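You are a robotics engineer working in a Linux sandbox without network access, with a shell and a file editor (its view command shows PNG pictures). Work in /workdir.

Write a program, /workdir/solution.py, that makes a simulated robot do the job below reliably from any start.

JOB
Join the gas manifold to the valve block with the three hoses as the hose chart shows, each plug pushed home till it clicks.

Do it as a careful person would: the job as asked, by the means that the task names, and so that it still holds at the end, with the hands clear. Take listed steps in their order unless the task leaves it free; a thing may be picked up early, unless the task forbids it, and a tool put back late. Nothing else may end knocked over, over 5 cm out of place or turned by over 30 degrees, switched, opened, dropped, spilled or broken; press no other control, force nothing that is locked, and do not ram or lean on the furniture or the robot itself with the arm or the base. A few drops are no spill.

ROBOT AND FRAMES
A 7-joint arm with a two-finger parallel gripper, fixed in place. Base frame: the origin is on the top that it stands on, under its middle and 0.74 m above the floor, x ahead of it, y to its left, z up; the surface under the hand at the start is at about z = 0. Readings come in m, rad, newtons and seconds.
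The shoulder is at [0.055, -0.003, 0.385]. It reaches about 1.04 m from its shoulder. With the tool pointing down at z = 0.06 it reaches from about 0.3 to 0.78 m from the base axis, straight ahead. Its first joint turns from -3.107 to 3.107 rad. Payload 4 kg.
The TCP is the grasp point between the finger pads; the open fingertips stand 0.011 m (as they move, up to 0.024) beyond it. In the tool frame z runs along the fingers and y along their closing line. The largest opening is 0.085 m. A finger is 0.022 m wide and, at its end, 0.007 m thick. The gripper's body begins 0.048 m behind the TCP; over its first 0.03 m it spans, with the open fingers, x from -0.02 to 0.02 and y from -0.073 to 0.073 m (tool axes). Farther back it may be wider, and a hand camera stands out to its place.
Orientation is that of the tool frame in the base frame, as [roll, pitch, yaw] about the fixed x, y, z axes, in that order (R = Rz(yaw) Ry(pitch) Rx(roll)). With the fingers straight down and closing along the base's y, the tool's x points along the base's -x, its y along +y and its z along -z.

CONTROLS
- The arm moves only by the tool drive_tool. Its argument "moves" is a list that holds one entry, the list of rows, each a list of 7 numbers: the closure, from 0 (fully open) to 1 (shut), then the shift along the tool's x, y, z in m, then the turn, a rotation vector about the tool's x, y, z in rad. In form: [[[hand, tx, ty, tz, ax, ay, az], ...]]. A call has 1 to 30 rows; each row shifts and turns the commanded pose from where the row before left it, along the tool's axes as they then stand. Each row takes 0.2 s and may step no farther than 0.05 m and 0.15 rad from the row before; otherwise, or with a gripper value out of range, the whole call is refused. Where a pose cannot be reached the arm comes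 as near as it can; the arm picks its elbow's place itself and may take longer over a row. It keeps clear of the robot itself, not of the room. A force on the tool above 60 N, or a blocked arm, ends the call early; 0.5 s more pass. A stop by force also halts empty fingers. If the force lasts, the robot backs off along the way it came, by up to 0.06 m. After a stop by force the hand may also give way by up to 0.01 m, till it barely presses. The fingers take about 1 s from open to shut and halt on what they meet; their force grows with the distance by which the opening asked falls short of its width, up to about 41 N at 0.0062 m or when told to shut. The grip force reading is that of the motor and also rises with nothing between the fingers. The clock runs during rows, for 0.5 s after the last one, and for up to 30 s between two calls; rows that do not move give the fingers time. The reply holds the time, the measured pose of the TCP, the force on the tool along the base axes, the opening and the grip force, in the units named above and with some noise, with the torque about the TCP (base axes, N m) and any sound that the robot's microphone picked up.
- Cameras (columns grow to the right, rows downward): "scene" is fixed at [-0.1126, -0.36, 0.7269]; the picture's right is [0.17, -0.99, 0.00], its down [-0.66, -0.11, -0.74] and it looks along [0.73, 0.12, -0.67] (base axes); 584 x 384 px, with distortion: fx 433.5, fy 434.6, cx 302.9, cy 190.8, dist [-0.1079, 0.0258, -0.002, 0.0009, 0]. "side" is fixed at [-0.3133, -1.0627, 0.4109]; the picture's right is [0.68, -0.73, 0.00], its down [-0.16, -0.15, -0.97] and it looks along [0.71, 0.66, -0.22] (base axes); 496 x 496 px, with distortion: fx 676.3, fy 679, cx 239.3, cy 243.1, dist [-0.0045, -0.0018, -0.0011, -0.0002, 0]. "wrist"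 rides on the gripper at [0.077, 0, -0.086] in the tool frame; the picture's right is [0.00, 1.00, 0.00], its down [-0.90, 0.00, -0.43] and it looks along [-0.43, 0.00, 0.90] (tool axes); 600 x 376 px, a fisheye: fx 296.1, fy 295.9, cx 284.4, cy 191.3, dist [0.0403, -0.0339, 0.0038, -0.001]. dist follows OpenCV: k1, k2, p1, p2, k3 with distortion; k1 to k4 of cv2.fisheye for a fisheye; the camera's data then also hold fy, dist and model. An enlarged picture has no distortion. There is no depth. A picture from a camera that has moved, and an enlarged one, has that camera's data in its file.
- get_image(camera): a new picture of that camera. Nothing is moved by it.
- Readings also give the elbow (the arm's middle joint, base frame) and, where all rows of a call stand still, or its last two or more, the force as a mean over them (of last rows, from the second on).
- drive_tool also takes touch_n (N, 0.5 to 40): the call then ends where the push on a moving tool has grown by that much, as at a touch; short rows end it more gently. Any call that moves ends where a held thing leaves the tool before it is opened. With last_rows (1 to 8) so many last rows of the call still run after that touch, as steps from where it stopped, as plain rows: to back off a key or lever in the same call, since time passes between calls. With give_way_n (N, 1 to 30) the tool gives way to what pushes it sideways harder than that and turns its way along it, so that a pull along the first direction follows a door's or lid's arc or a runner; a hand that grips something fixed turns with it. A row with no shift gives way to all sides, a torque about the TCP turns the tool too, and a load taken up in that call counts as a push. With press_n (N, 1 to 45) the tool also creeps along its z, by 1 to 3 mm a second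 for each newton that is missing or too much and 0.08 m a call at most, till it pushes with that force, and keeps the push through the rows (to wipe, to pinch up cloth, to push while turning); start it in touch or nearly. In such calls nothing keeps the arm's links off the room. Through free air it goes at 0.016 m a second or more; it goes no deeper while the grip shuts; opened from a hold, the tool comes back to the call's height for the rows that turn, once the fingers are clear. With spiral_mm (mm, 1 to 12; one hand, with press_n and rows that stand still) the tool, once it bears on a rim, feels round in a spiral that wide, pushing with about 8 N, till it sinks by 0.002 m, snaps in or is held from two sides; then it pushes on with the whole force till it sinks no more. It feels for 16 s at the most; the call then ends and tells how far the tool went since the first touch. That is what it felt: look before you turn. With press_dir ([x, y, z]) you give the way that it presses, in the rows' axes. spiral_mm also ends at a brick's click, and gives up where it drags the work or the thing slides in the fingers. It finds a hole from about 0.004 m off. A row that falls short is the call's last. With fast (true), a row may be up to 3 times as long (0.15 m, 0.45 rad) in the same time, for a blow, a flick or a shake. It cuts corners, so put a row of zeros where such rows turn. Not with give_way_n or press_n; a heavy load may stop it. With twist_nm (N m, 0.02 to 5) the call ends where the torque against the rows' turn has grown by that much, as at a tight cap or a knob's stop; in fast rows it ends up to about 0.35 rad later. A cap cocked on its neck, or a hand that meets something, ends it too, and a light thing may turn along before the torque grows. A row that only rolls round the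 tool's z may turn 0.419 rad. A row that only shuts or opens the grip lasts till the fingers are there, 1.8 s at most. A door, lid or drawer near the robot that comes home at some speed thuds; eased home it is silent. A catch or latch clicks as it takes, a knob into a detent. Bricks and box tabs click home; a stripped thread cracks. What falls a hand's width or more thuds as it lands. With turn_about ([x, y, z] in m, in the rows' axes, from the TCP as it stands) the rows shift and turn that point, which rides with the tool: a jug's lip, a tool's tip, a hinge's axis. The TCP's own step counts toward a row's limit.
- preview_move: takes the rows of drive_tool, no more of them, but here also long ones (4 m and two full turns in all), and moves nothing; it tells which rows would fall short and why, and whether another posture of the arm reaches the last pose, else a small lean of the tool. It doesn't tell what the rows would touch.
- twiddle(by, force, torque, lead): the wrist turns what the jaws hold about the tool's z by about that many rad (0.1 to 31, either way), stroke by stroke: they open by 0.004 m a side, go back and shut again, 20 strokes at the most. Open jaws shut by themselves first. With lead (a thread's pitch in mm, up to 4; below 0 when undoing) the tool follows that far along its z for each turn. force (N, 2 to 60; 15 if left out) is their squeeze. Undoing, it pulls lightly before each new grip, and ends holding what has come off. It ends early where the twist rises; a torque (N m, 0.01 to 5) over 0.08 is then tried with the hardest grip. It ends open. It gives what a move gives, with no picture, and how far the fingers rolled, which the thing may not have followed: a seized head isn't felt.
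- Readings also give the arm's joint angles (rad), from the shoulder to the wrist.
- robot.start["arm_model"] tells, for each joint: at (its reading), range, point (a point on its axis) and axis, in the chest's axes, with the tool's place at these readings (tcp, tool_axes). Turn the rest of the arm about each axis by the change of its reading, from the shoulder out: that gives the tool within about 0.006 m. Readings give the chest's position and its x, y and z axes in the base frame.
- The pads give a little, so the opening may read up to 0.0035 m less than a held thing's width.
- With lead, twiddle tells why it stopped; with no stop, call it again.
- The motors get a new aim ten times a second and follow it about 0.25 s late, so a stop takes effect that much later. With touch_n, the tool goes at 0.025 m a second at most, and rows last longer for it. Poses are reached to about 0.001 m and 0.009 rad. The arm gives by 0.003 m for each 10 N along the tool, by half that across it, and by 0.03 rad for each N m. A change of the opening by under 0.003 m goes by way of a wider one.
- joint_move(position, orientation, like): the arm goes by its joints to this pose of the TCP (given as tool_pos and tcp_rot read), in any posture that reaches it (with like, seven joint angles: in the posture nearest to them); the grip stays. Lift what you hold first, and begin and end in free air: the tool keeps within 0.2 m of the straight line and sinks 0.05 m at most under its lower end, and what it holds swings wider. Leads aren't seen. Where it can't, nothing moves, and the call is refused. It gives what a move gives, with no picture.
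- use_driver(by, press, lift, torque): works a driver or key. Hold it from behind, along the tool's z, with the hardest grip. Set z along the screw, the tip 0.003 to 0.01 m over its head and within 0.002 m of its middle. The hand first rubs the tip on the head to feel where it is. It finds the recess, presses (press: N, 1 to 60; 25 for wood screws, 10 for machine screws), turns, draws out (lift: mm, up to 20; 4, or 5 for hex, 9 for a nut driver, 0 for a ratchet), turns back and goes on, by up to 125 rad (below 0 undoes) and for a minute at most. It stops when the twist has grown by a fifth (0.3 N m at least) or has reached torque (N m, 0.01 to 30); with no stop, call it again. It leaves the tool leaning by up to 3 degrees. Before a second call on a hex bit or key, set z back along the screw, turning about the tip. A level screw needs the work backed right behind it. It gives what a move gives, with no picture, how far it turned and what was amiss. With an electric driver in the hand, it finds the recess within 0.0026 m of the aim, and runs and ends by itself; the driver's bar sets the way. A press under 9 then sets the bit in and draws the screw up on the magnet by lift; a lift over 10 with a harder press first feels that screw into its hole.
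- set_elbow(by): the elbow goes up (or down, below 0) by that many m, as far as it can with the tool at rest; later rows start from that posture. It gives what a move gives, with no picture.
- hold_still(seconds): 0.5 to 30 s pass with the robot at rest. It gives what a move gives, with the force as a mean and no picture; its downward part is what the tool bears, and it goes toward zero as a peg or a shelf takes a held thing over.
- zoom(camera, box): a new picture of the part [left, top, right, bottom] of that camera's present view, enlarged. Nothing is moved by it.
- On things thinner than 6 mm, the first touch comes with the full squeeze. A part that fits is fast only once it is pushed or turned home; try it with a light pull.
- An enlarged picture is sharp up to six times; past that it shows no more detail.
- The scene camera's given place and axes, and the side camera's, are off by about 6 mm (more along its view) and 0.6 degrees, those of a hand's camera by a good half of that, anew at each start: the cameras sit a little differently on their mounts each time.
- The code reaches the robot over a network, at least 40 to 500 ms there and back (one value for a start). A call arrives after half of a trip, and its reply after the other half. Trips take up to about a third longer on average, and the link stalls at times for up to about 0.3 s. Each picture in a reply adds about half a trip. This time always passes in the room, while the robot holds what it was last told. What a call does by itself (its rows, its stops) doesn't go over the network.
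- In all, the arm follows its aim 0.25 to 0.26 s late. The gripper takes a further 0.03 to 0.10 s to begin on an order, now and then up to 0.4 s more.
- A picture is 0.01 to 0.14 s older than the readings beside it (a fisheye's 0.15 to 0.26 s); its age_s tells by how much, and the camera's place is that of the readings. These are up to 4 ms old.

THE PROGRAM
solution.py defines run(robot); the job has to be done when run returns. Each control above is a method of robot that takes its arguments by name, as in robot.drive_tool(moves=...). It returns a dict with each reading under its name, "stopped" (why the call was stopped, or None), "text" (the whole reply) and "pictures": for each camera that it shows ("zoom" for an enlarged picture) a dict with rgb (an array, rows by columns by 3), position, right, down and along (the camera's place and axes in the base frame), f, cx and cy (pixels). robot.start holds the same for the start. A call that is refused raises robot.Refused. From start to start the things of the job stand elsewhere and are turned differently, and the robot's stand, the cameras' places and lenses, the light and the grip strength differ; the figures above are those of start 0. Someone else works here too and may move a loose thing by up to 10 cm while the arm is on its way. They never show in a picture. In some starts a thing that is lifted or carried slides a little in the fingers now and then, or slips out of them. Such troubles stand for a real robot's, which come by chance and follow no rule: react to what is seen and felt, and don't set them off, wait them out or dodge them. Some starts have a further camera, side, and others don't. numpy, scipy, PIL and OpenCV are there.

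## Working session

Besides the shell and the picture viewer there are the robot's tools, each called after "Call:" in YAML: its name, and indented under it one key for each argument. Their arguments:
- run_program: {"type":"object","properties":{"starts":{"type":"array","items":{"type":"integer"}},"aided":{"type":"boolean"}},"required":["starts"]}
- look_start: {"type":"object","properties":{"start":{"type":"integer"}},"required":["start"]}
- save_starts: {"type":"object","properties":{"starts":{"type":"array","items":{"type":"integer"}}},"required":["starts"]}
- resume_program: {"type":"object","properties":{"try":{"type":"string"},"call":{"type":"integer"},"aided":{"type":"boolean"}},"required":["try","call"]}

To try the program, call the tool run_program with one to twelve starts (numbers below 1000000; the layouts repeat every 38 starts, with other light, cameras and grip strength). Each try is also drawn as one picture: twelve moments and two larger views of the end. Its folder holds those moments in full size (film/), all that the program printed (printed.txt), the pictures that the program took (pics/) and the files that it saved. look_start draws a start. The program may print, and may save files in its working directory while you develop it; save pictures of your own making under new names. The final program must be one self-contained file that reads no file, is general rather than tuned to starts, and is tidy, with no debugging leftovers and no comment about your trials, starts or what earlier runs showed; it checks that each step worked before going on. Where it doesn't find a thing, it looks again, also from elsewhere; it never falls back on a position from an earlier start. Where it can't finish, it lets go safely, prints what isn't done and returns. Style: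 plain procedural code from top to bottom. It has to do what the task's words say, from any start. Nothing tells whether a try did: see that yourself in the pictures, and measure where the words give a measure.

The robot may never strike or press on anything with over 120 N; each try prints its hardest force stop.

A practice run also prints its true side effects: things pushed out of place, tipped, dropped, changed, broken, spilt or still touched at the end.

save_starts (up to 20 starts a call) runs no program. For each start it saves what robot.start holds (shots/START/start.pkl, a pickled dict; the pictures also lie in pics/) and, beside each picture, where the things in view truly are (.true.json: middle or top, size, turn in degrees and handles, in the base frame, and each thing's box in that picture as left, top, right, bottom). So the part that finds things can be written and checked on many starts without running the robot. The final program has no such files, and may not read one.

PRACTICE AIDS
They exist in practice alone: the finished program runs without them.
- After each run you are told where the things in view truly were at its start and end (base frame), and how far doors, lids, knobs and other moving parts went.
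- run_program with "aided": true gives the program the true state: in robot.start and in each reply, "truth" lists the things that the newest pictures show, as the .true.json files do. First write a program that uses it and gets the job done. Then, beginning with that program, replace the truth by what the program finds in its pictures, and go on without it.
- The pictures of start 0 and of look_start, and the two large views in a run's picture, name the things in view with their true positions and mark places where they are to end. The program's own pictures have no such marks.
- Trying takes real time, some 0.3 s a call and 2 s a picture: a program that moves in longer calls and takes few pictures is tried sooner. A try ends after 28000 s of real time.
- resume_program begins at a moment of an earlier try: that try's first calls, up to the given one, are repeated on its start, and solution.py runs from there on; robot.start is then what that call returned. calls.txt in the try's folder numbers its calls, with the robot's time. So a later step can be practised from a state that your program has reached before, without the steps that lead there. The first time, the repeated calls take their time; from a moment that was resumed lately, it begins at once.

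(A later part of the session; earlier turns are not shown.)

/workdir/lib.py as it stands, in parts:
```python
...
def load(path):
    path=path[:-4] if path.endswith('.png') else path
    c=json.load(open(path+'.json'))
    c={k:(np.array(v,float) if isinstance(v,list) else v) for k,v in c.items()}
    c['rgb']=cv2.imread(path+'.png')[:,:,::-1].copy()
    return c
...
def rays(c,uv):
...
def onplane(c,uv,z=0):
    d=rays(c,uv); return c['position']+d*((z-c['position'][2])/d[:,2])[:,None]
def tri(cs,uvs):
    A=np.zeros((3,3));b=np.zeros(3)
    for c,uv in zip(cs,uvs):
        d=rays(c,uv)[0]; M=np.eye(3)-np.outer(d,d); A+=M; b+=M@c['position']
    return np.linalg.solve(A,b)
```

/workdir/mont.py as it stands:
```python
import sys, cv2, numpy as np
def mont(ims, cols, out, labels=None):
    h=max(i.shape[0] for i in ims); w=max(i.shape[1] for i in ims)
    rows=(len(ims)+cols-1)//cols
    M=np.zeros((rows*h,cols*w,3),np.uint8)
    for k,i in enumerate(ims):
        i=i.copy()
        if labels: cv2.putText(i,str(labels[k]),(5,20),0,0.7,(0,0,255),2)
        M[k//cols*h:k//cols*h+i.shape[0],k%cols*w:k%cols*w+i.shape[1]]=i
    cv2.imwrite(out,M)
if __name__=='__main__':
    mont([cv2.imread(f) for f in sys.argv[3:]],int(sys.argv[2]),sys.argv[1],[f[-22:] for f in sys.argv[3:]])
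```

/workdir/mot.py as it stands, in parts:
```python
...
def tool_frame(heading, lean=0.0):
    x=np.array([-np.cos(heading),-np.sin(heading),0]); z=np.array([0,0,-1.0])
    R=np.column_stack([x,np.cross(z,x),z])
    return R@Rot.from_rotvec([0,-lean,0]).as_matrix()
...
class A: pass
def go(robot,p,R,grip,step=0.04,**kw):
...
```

View /workdir/runs/003_start0/film.png

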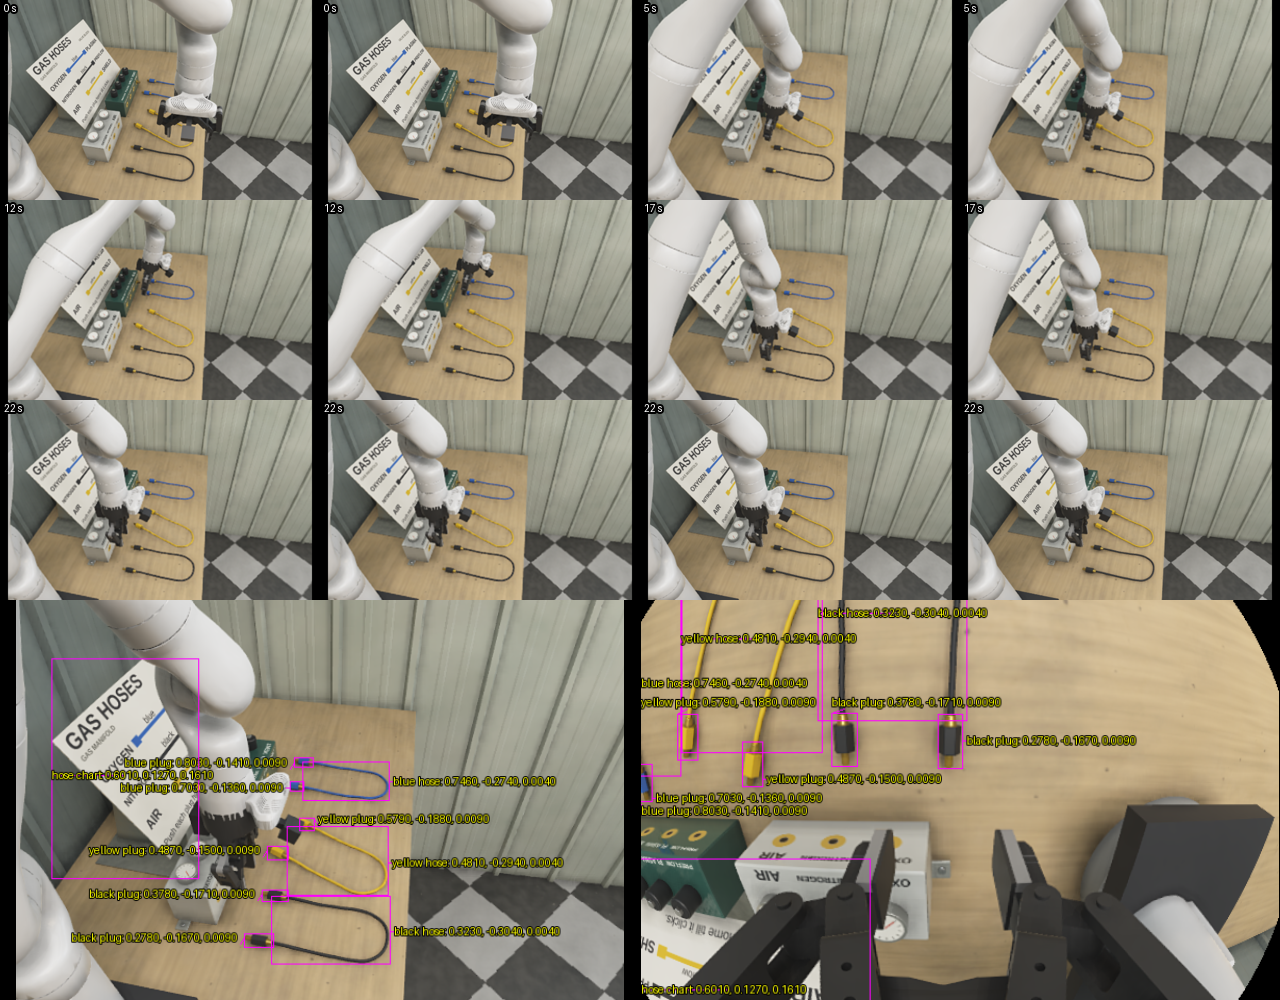

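View /workdir/v/a.png

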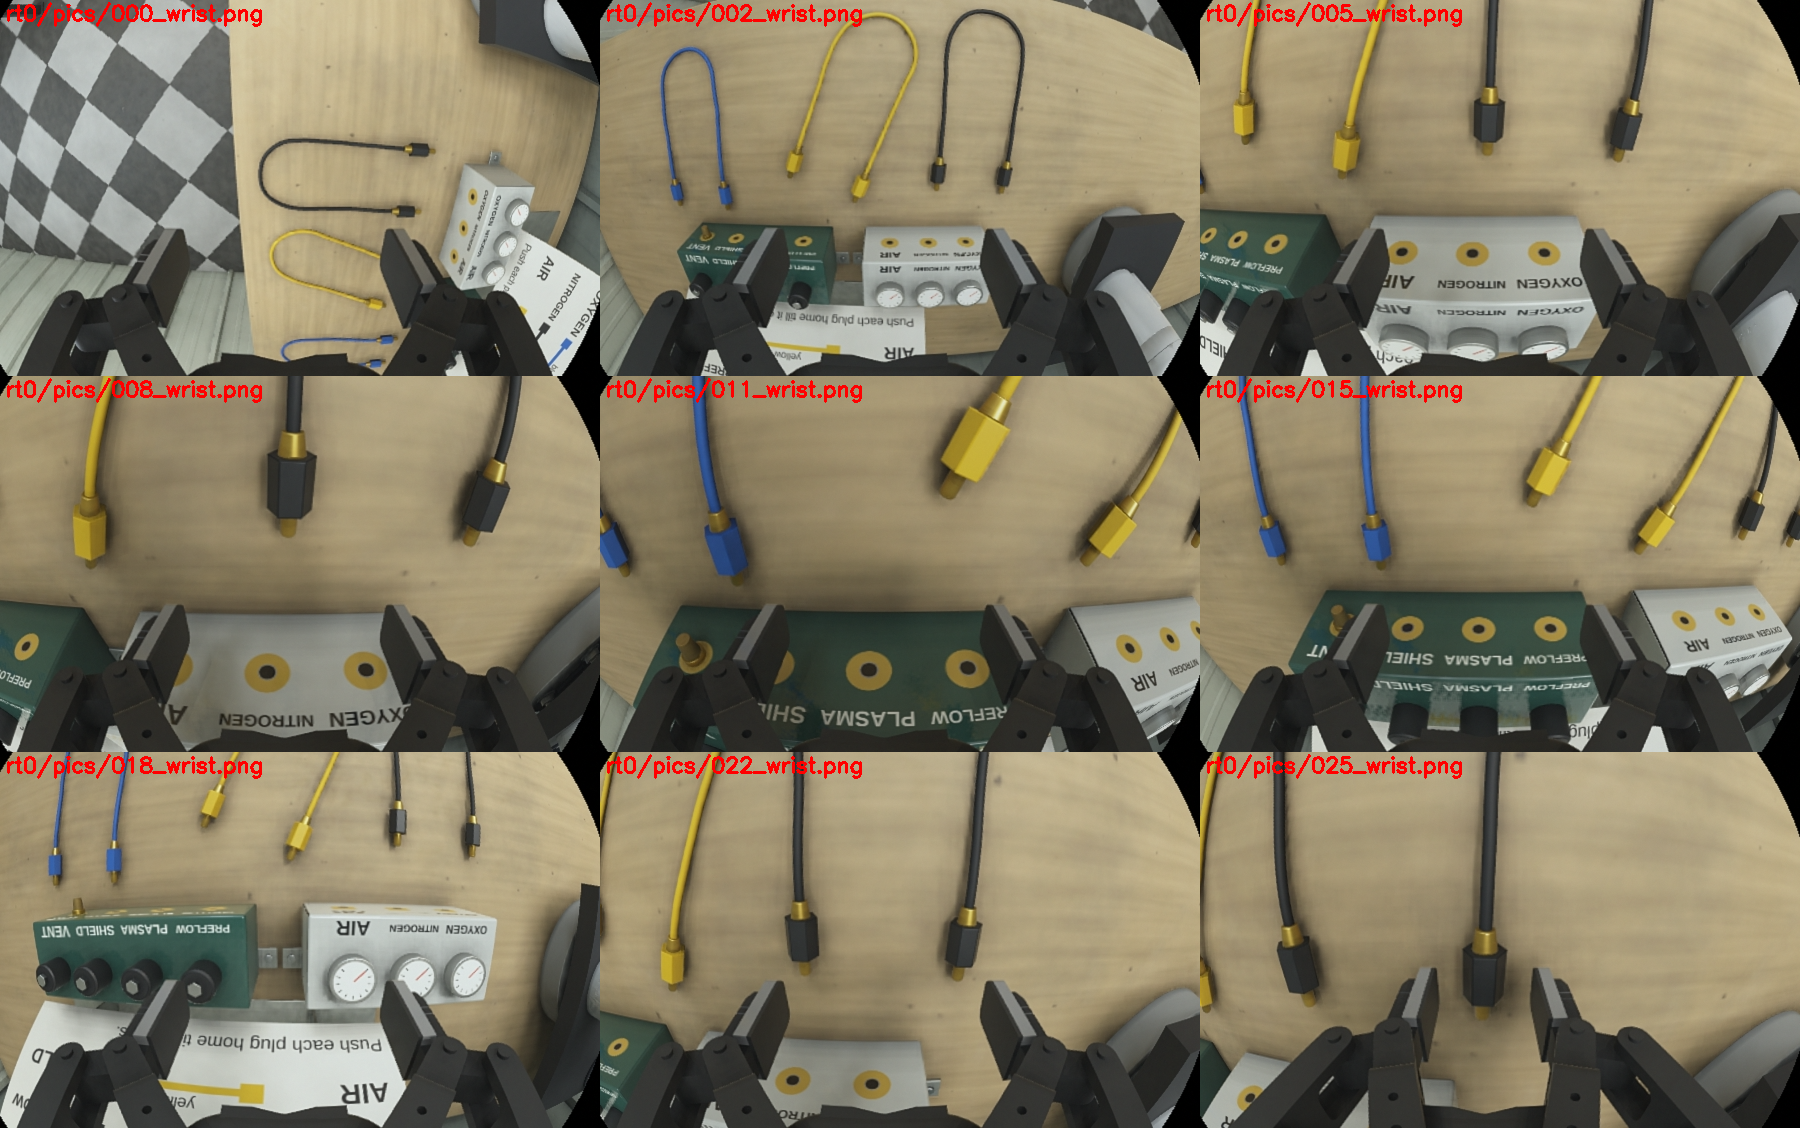

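```bash
cd /workdir; python3 mont.py v/a.png 3 $(ls runs/003_start0/pics/*zoom.png)
```

```text
(no output)
```

View /workdir/v/a.png

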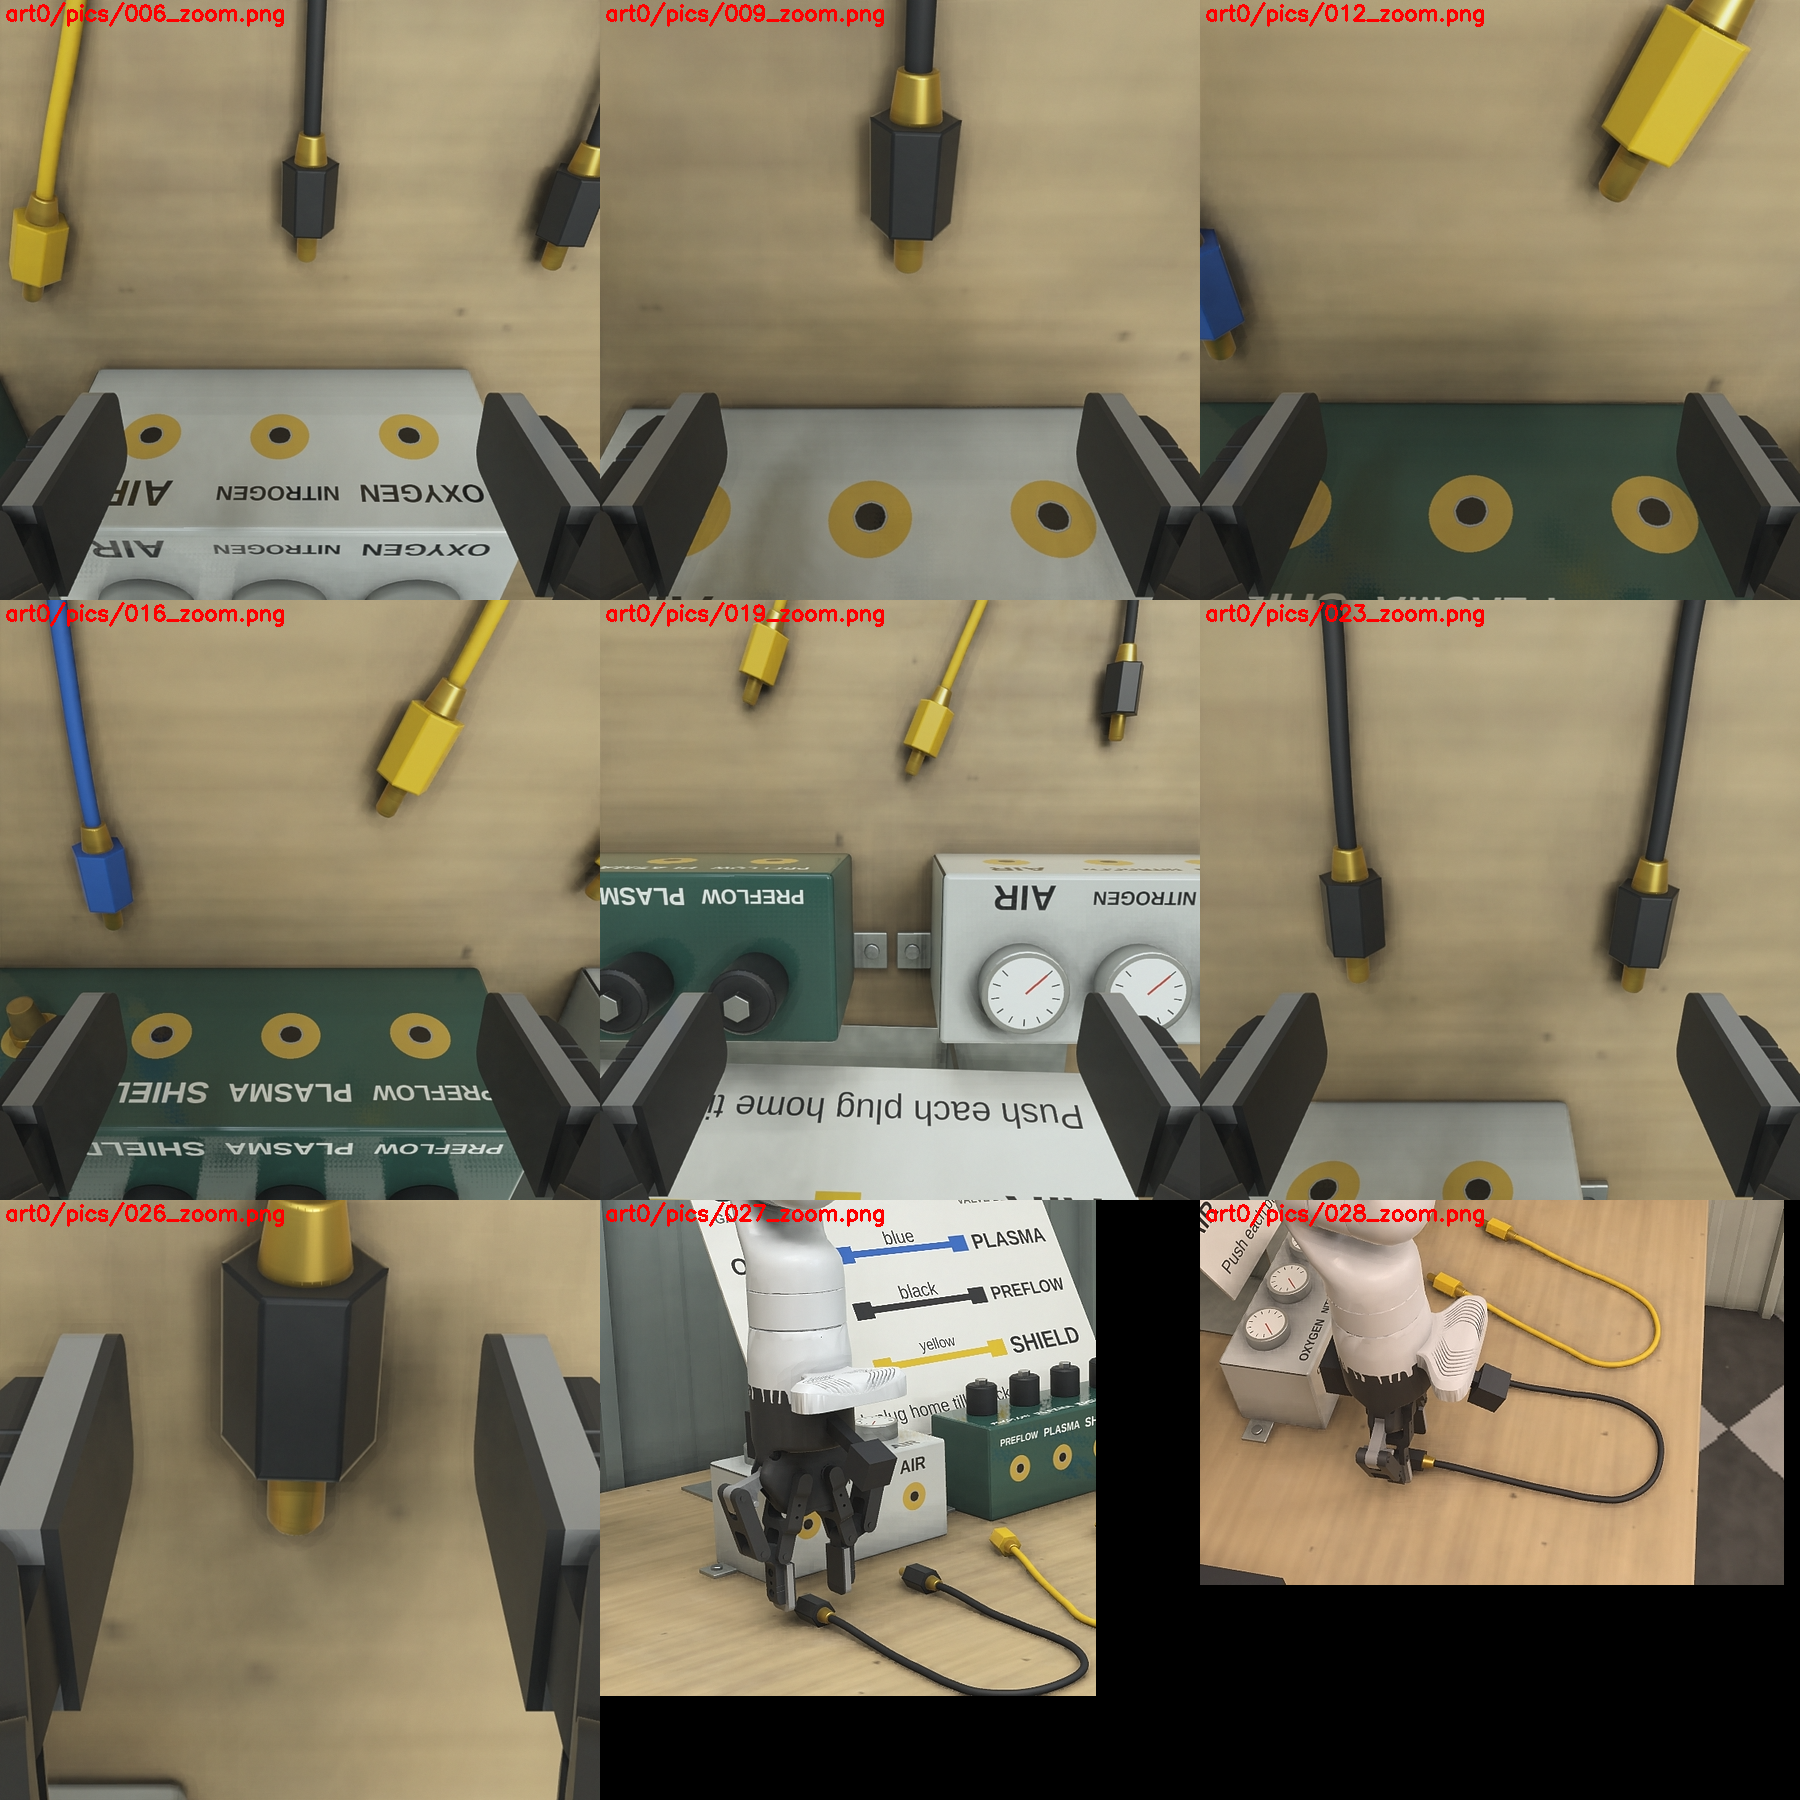

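```bash
cd /workdir; cat > m1.py <<'E'
from lib import *
np.set_printoptions(precision=4,suppress=True)
L=lambda n: load(glob.glob(f'runs/003_start0/pics/{n:03d}_*.png')[0])
z6,z9,z12,z16,z19,z23,z26=[L(n) for n in (6,9,12,16,19,23,26)]
print('N2',tri([z6,z9,z23],[[280,436],[270,517],[127,589]]))
print('O2',tri([z6,z9,z23],[[409,436],[453,516],[278,589]]))
print('PL',tri([z12,z16,z19],[[270,511],[291,434],[73,261]]))
print('PR',tri([z12,z16,z19],[[455,512],[420,434],[173,260]]))
def ony(c,uv,y):
    d=rays(c,uv); return c['position']+d*((y-c['position'][1])/d[:,1])[:,None]
print(ony(z9,[[228,519],[312,519],[255,517],[286,517]],-0.074))
print(ony(z6,[[280,369],[280,528],[100,370],[470,370],[151,436]],-0.074))
print(ony(z16,[[280,367],[280,528],[478,368],[161,434]],-0.074))
print('plug'); 
print(onplane(z26,[[221,70],[388,70],[222,232],[378,232],[267,300],[325,300]],0.009))
print(onplane(z26,[[260,102],[350,102],[257,279],[338,279]],0.018))
print(onplane(z19,[[335,442],[335,272],[240,270],[240,440]],0.072))
print(tri([z19,L(2)],[[425,392],[290,296]]),tri([z19,L(2)],[[136,407],[198,302]]))
print(onplane(z9,[[271,117],[361,121],[272,212],[350,215],[293,255],[323,255],[298,68],[338,68],[305,30],[335,30],[291,115],[343,115]],0.009))
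E
python3 m1.py
```

```text
N2 [ 0.3901 -0.0798  0.0396]
O2 [ 0.335  -0.0815  0.0408]
PL [ 0.625  -0.0828  0.0415]
PR [ 0.5704 -0.0836  0.0423]
[[ 0.4042 -0.074   0.0373]
 [ 0.3776 -0.074   0.0374]
 [ 0.3957 -0.074   0.0367]
 [ 0.3858 -0.074   0.0367]]
[[ 0.3917 -0.074  -0.0099]
 [ 0.3886 -0.074   0.0799]
 [ 0.4845 -0.074  -0.0092]
 [ 0.2941 -0.074  -0.0091]
 [ 0.4478 -0.074   0.0349]]
[[ 0.6314 -0.074  -0.0105]
 [ 0.6286 -0.074   0.08  ]
 [ 0.5295 -0.074  -0.0096]
 [ 0.6832 -0.074   0.0341]]
plug
[[ 0.2875 -0.1858  0.009 ]
 [ 0.2675 -0.1857  0.009 ]
 [ 0.2882 -0.1623  0.009 ]
 [ 0.268  -0.1622  0.009 ]
 [ 0.2826 -0.1513  0.009 ]
 [ 0.2748 -0.1512  0.009 ]]
[[ 0.2825 -0.1863  0.018 ]
 [ 0.2724 -0.1863  0.018 ]
 [ 0.2834 -0.1617  0.018 ]
 [ 0.2735 -0.1617  0.018 ]]
[[ 0.4833  0.0079  0.072 ]
 [ 0.485  -0.0818  0.072 ]
 [ 0.5309 -0.0826  0.072 ]
 [ 0.5331  0.0069  0.072 ]]
[ 0.4446 -0.03    0.0963] [ 0.5719 -0.0283  0.1114]
[[ 0.3874 -0.189   0.009 ]
 [ 0.3679 -0.1881  0.009 ]
 [ 0.388  -0.1663  0.009 ]
 [ 0.3689 -0.1655  0.009 ]
 [ 0.383  -0.154   0.009 ]
 [ 0.3752 -0.154   0.009 ]
 [ 0.3815 -0.1988  0.009 ]
 [ 0.3734 -0.1988  0.009 ]
 [ 0.3801 -0.2056  0.009 ]
 [ 0.3743 -0.2056  0.009 ]
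 [ 0.3831 -0.1894  0.009 ]
 [ 0.3719 -0.1894  0.009 ]]
```

```bash
cd /workdir; cat mot.py > solution.py; cat >> solution.py <<'E'
def show(r,tag=''):
    print(tag,r['time_s'],r['tool_pos'],r['tcp_rot'],r['force'],r['wrist_torque'],r['finger_gap'],r['grip_force'],r['stopped'],[l for l in r['text'].split('\n') if l.split(':')[0] not in ('time_s','tool_pos','tcp_rot','force','wrist_torque','finger_gap','grip_force','joint angles','elbow','chest position','chest axes') and not l.startswith('joints allow')])
def rows(robot,rs,tag='',**kw):
    A.last=robot.drive_tool(moves=[rs],**kw); show(A.last,tag); return A.last
def plugs(robot):
    r=robot.get_image(camera='scene')
    for t in r['truth']:
        if 'plug' in t['name']: print('   ',t['name'],t['centre'],t['yaw'],t['tilt'])
def run(robot):
    A.last=robot.start
    H=np.pi/2-np.radians(2)
    R=tool_frame(H,0)
    go(robot,[0.378,-0.174,0.10],R,0.55)
    rows(robot,[[0.55,0,0,0,0,0,0]]*2,'still')
    rows(robot,[[0.55,0,0,0,0,0,0]]*2,'still')
    go(robot,[0.378,-0.174,0.06],R,0.55)
    rows(robot,[[0.55,0,0,0,0,0,0]]*2,'still')
    go(robot,[0.378,-0.174,0.035],R,0.55)
    rows(robot,[[0.55,0,0,0.004,0,0,0]]*5,'touch',touch_n=4)
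    rows(robot,[[0.55,0,0,-0.003,0,0,0],[0.55,0,0,0,0,0,0]],'up')
    robot.zoom(camera='wrist',box=[224,180,344,300])
    rows(robot,[[1,0,0,0,0,0,0]],'shut')
    robot.zoom(camera='wrist',box=[224,180,344,300])
    go(robot,[0.39,-0.13,0.07],tool_frame(np.pi/2,0),1,step=0.015)
    rows(robot,[[1,0,0,0,0,0,0]]*2,'still')
    robot.get_image(camera='wrist')
    robot.zoom(camera='wrist',box=[224,180,344,300])
    robot.zoom(camera='side',box=[30,230,180,380])
    plugs(robot)
    go(robot,[0.39,-0.118,0.056],tool_frame(np.pi/2,0),1,step=0.015)
    rows(robot,[[1,0,0,0,0,0,0]]*2,'still')
    robot.zoom(camera='wrist',box=[224,180,344,300])
    robot.zoom(camera='side',box=[30,230,180,380])
    for i in range(14):
        r=rows(robot,[[1,-0.002,0,0,0,0,0],[1,0,0,0,0,0,0],[1,0,0,0,0,0,0]],'push')
        if abs(r['force'][1])>28: break
    robot.zoom(camera='wrist',box=[224,180,344,300])
    robot.zoom(camera='side',box=[30,230,180,380])
    plugs(robot)
E
```

```text
(no output)
```

Call:
run_program:
  starts: [0]
  aided: true

```text
start 0: the program ran to its end; ended at 40 s after 38 calls; force stops 0; side effects: gh black b is still touched; picture: runs/004_start0/film.png
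truly, at the start (base frame, m): blue hose middle [0.746, -0.274, 0.004]; blue plug middle [0.703, -0.136, 0.009], turned -3.0 degrees; blue plug middle [0.803, -0.141, 0.009], turned -3.0 degrees; black hose middle [0.323, -0.304, 0.004]; black plug middle [0.278, -0.167, 0.009], turned -2.0 degrees; black plug middle [0.378, -0.171, 0.009], turned -2.0 degrees; yellow hose middle [0.481, -0.294, 0.004]; yellow plug middle [0.487, -0.15, 0.009], turned -23.0 degrees; yellow plug middle [0.579, -0.188, 0.009], turned -23.0 degrees
truly, at the end (base frame, m): blue hose middle [0.746, -0.274, 0.004]; blue plug middle [0.703, -0.136, 0.009], turned -3.0 degrees; blue plug middle [0.803, -0.141, 0.009], turned -3.0 degrees; black hose middle [0.357, -0.262, 0.013]; black plug middle [0.271, -0.157, 0.009], turned 12.0 degrees; black plug middle [0.392, -0.105, 0.04], turned 0.0 degrees; yellow hose middle [0.481, -0.294, 0.004]; yellow plug middle [0.487, -0.15, 0.009], turned -23.0 degrees; yellow plug middle [0.579, -0.188, 0.009], turned -23.0 degrees; hose chart middle [0.601, 0.127, 0.161], turned -2.0 degrees
.6, -1.2, -0.4] [0.01, 0.01, -0.04] 0.0206 40.9 None ['mean force: [-0.34, -0.25, -0.28]']
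push 21.9 [0.39, -0.1161, 0.056] [3.142, -0.002, -1.566] [0.2, -0.3, -0.9] [0.03, 0.0, -0.01] 0.0206 40.4 None ['mean force: [-0.13, 0.05, -0.59]']
push 23.2 [0.3909, -0.1139, 0.0569] [3.142, -0.002, -1.566] [0.7, -0.5, -0.9] [0.04, -0.01, 0.01] 0.0206 41.4 None ['mean force: [-0.2, 0.19, -0.46]']
push 24.5 [0.3905, -0.1119, 0.0565] [3.142, -0.002, -1.566] [0.3, 1.2, 0.1] [0.05, 0.01, 0.02] 0.0206 40.8 None ['mean force: [-0.03, 0.11, -0.11]']
push 25.9 [0.3903, -0.1111, 0.0568] [3.142, -0.002, -1.566] [0.1, 0.1, 0.9] [0.02, 0.0, -0.02] 0.0206 40.9 None ['mean force: [-0.17, 0.15, -0.54]']
push 27.2 [0.3911, -0.1086, 0.0567] [3.142, -0.002, -1.566] [-0.1, -0.1, -0.8] [0.02, 0.02, 0.0] 0.0206 41.6 None ['mean force: [0.22, -0.13, -0.58]']
push 28.5 [0.3915, -0.1067, 0.0562] [3.142, -0.002, -1.566] [-0.7, -1.7, -0.4] [-0.02, 0.0, -0.03] 0.0206 40.7 None ['mean force: [-0.63, -1.03, -0.46]']
push 29.9 [0.3915, -0.1067, 0.0562] [3.141, -0.005, -1.567] [0.4, -4.3, -0.7] [-0.07, 0.03, 0.02] 0.0206 40.9 None ['mean force: [-0.15, -4.5, -0.31]']
push 31.2 [0.3914, -0.1066, 0.0563] [3.138, -0.009, -1.574] [-2.1, -11.2, -1.3] [-0.17, 0.03, 0.04] 0.0206 40.8 None ['mean force: [-1.36, -10.22, -0.56]']
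push 32.5 [0.3915, -0.1065, 0.0564] [3.138, -0.012, -1.576] [-2.4, -13.9, -0.3] [-0.23, 0.06, 0.07] 0.0206 40.9 None ['mean force: [-2.2, -13.71, -0.64]']
push 33.8 [0.3916, -0.1065, 0.0565] [3.138, -0.014, -1.578] [-1.7, -16.0, -1.2] [-0.29, 0.05, 0.06] 0.0206 40.8 None ['mean force: [-1.96, -15.7, -1.28]']
push 35.1 [0.3916, -0.1064, 0.0565] [3.14, -0.016, -1.58] [-1.6, -19.8, 1.2] [-0.31, 0.01, 0.05] 0.0206 40.7 None ['mean force: [-1.94, -18.95, 1.56]']
push 36.5 [0.3916, -0.1063, 0.0566] [3.14, -0.019, -1.581] [-2.6, -23.0, 1.5] [-0.39, 0.04, 0.04] 0.0206 40.6 None ['mean force: [-2.34, -22.82, 0.4]']
push 37.8 [0.3917, -0.1062, 0.0567] [-3.141, -0.023, -1.583] [-1.9, -26.2, -0.4] [-0.46, 0.07, 0.07] 0.0206 40.8 None ['mean force: [-1.94, -26.74, 0.63]']
push 39.1 [0.3917, -0.1063, 0.0569] [3.14, -0.024, -1.583] [-3.4, -28.7, -0.8] [-0.49, 0.07, 0.08] 0.0206 40.5 None ['mean force: [-2.81, -29.22, 0.32]']
    blue plug [0.703, -0.136, 0.009] -3.0 90
    blue plug [0.803, -0.141, 0.009] -3.0 90
    black plug [0.271, -0.157, 0.009] 12.0 90
    black plug [0.392, -0.105, 0.04] 0.0 89
    yellow plug [0.487, -0.15, 0.009] -23.0 90
    yellow plug [0.579, -0.188, 0.009] -23.0 90
```

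```bash
cd /workdir; d=$(ls -d runs/* | tail -1); cat $d/printed.txt; python3 mont.py v/a.png 3 $(ls $d/pics/*zoom.png)
```

```text
go [ 0.378 -0.174  0.1  ] err [ 1.5 -0.2 -3.6] [0.01 0.21 0.33] None [0.7, -0.9, 0.1] 0.0389 [-0.625, 0.714, -0.171, 2.133, 0.361, 0.325, -1.447] 2.8 []
still 4.0 [0.3801, -0.1739, 0.0968] [3.14, 0.002, -1.602] [0.0, -0.4, -0.8] [-0.01, 0.0, -0.05] 0.0389 0.0 None ['mean force: [0.08, 0.16, -0.04]']
still 5.1 [0.3801, -0.1739, 0.0968] [3.14, 0.002, -1.602] [-0.3, 0.5, 0.5] [-0.02, -0.01, -0.04] 0.0389 0.1 None ['mean force: [0.14, -0.02, 0.08]']
go [ 0.378 -0.174  0.06 ] err [-1.8 -2.1  0.7] [-0.   -0.09 -0.36] None [0.1, -0.5, -0.6] 0.0389 [-0.588, 0.803, -0.105, 2.149, 0.374, 0.206, -1.463] 6.1 []
still 7.2 [0.3758, -0.1758, 0.0603] [-3.14, 0.0, -1.611] [-1.3, 1.3, 0.1] [0.02, 0.02, 0.0] 0.0389 0.2 None ['mean force: [-0.09, -0.05, 0.08]']
go [ 0.378 -0.174  0.035] err [-1.5  0.3  2.1] [-0.   -0.09  0.21] None [0.2, 0.4, -0.4] 0.0389 [-0.555, 0.866, -0.068, 2.145, 0.377, 0.14, -1.466] 8.2 []
touch 10.0 [0.3779, -0.1725, 0.0225] [3.142, 0.0, -1.602] [0.1, -0.1, 0.3] [0.0, -0.01, 0.02] 0.0389 0.0 stopped in row 5: the force on the tool changed by as much as was asked; the commanded pose now lies on the row's line, as far along as the tool got ["stopped in row 5: the force on the tool changed by as much as was asked; the commanded pose now lies on the row's line, as far along as the tool got"]
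up 11.1 [0.3777, -0.1726, 0.0259] [-3.14, 0.0, -1.602] [-0.1, 0.1, 0.3] [0.0, 0.01, 0.03] 0.0389 0.1 None []
shut 13.0 [0.3776, -0.1725, 0.0257] [-3.14, 0.0, -1.602] [-0.1, -0.6, -1.1] [0.03, -0.02, 0.01] 0.0209 40.7 None ['mean force: [0.04, -0.03, -0.08]']
go [ 0.39 -0.13  0.07] err [-1.   0.9  0.3] [-0.17 -0.02 -0.18] None [0.6, -0.6, -0.3] 0.0209 [-0.438, 0.77, -0.086, 2.176, 0.312, 0.204, -1.503] 15.1 []
still 16.2 [0.3888, -0.1294, 0.0699] [3.142, -0.003, -1.574] [0.1, 0.2, 0.4] [-0.01, 0.01, 0.01] 0.0209 40.7 None ['mean force: [0.09, -0.01, -0.43]']
    blue plug [0.703, -0.136, 0.009] -3.0 90
    blue plug [0.803, -0.141, 0.009] -3.0 90
    black plug [0.276, -0.164, 0.009] 6.0 90
    black plug [0.389, -0.128, 0.053] 0.0 90
    yellow plug [0.487, -0.15, 0.009] -23.0 90
    yellow plug [0.579, -0.188, 0.009] -23.0 90
go [ 0.39  -0.118  0.056] err [ 0.2  0.3 -0.1] [-0.11  0.09  0.27] None [-0.4, -0.2, -0.6] 0.0206 [-0.393, 0.808, -0.065, 2.183, 0.305, 0.159, -1.518] 18.8 []
still 19.9 [0.3906, -0.1178, 0.0562] [3.142, -0.002, -1.566] [0.6, -1.2, -0.4] [0.01, 0.01, -0.04] 0.0206 40.9 None ['mean force: [-0.34, -0.25, -0.28]']
push 21.9 [0.39, -0.1161, 0.056] [3.142, -0.002, -1.566] [0.2, -0.3, -0.9] [0.03, 0.0, -0.01] 0.0206 40.4 None ['mean force: [-0.13, 0.05, -0.59]']
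push 23.2 [0.3909, -0.1139, 0.0569] [3.142, -0.002, -1.566] [0.7, -0.5, -0.9] [0.04, -0.01, 0.01] 0.0206 41.4 None ['mean force: [-0.2, 0.19, -0.46]']
push 24.5 [0.3905, -0.1119, 0.0565] [3.142, -0.002, -1.566] [0.3, 1.2, 0.1] [0.05, 0.01, 0.02] 0.0206 40.8 None ['mean force: [-0.03, 0.11, -0.11]']
push 25.9 [0.3903, -0.1111, 0.0568] [3.142, -0.002, -1.566] [0.1, 0.1, 0.9] [0.02, 0.0, -0.02] 0.0206 40.9 None ['mean force: [-0.17, 0.15, -0.54]']
push 27.2 [0.3911, -0.1086, 0.0567] [3.142, -0.002, -1.566] [-0.1, -0.1, -0.8] [0.02, 0.02, 0.0] 0.0206 41.6 None ['mean force: [0.22, -0.13, -0.58]']
push 28.5 [0.3915, -0.1067, 0.0562] [3.142, -0.002, -1.566] [-0.7, -1.7, -0.4] [-0.02, 0.0, -0.03] 0.0206 40.7 None ['mean force: [-0.63, -1.03, -0.46]']
push 29.9 [0.3915, -0.1067, 0.0562] [3.141, -0.005, -1.567] [0.4, -4.3, -0.7] [-0.07, 0.03, 0.02] 0.0206 40.9 None ['mean force: [-0.15, -4.5, -0.31]']
push 31.2 [0.3914, -0.1066, 0.0563] [3.138, -0.009, -1.574] [-2.1, -11.2, -1.3] [-0.17, 0.03, 0.04] 0.0206 40.8 None ['mean force: [-1.36, -10.22, -0.56]']
push 32.5 [0.3915, -0.1065, 0.0564] [3.138, -0.012, -1.576] [-2.4, -13.9, -0.3] [-0.23, 0.06, 0.07] 0.0206 40.9 None ['mean force: [-2.2, -13.71, -0.64]']
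push 33.8 [0.3916, -0.1065, 0.0565] [3.138, -0.014, -1.578] [-1.7, -16.0, -1.2] [-0.29, 0.05, 0.06] 0.0206 40.8 None ['mean force: [-1.96, -15.7, -1.28]']
push 35.1 [0.3916, -0.1064, 0.0565] [3.14, -0.016, -1.58] [-1.6, -19.8, 1.2] [-0.31, 0.01, 0.05] 0.0206 40.7 None ['mean force: [-1.94, -18.95, 1.56]']
push 36.5 [0.3916, -0.1063, 0.0566] [3.14, -0.019, -1.581] [-2.6, -23.0, 1.5] [-0.39, 0.04, 0.04] 0.0206 40.6 None ['mean force: [-2.34, -22.82, 0.4]']
push 37.8 [0.3917, -0.1062, 0.0567] [-3.141, -0.023, -1.583] [-1.9, -26.2, -0.4] [-0.46, 0.07, 0.07] 0.0206 40.8 None ['mean force: [-1.94, -26.74, 0.63]']
push 39.1 [0.3917, -0.1063, 0.0569] [3.14, -0.024, -1.583] [-3.4, -28.7, -0.8] [-0.49, 0.07, 0.08] 0.0206 40.5 None ['mean force: [-2.81, -29.22, 0.32]']
    blue plug [0.703, -0.136, 0.009] -3.0 90
    blue plug [0.803, -0.141, 0.009] -3.0 90
    black plug [0.271, -0.157, 0.009] 12.0 90
    black plug [0.392, -0.105, 0.04] 0.0 89
    yellow plug [0.487, -0.15, 0.009] -23.0 90
    yellow plug [0.579, -0.188, 0.009] -23.0 90
```

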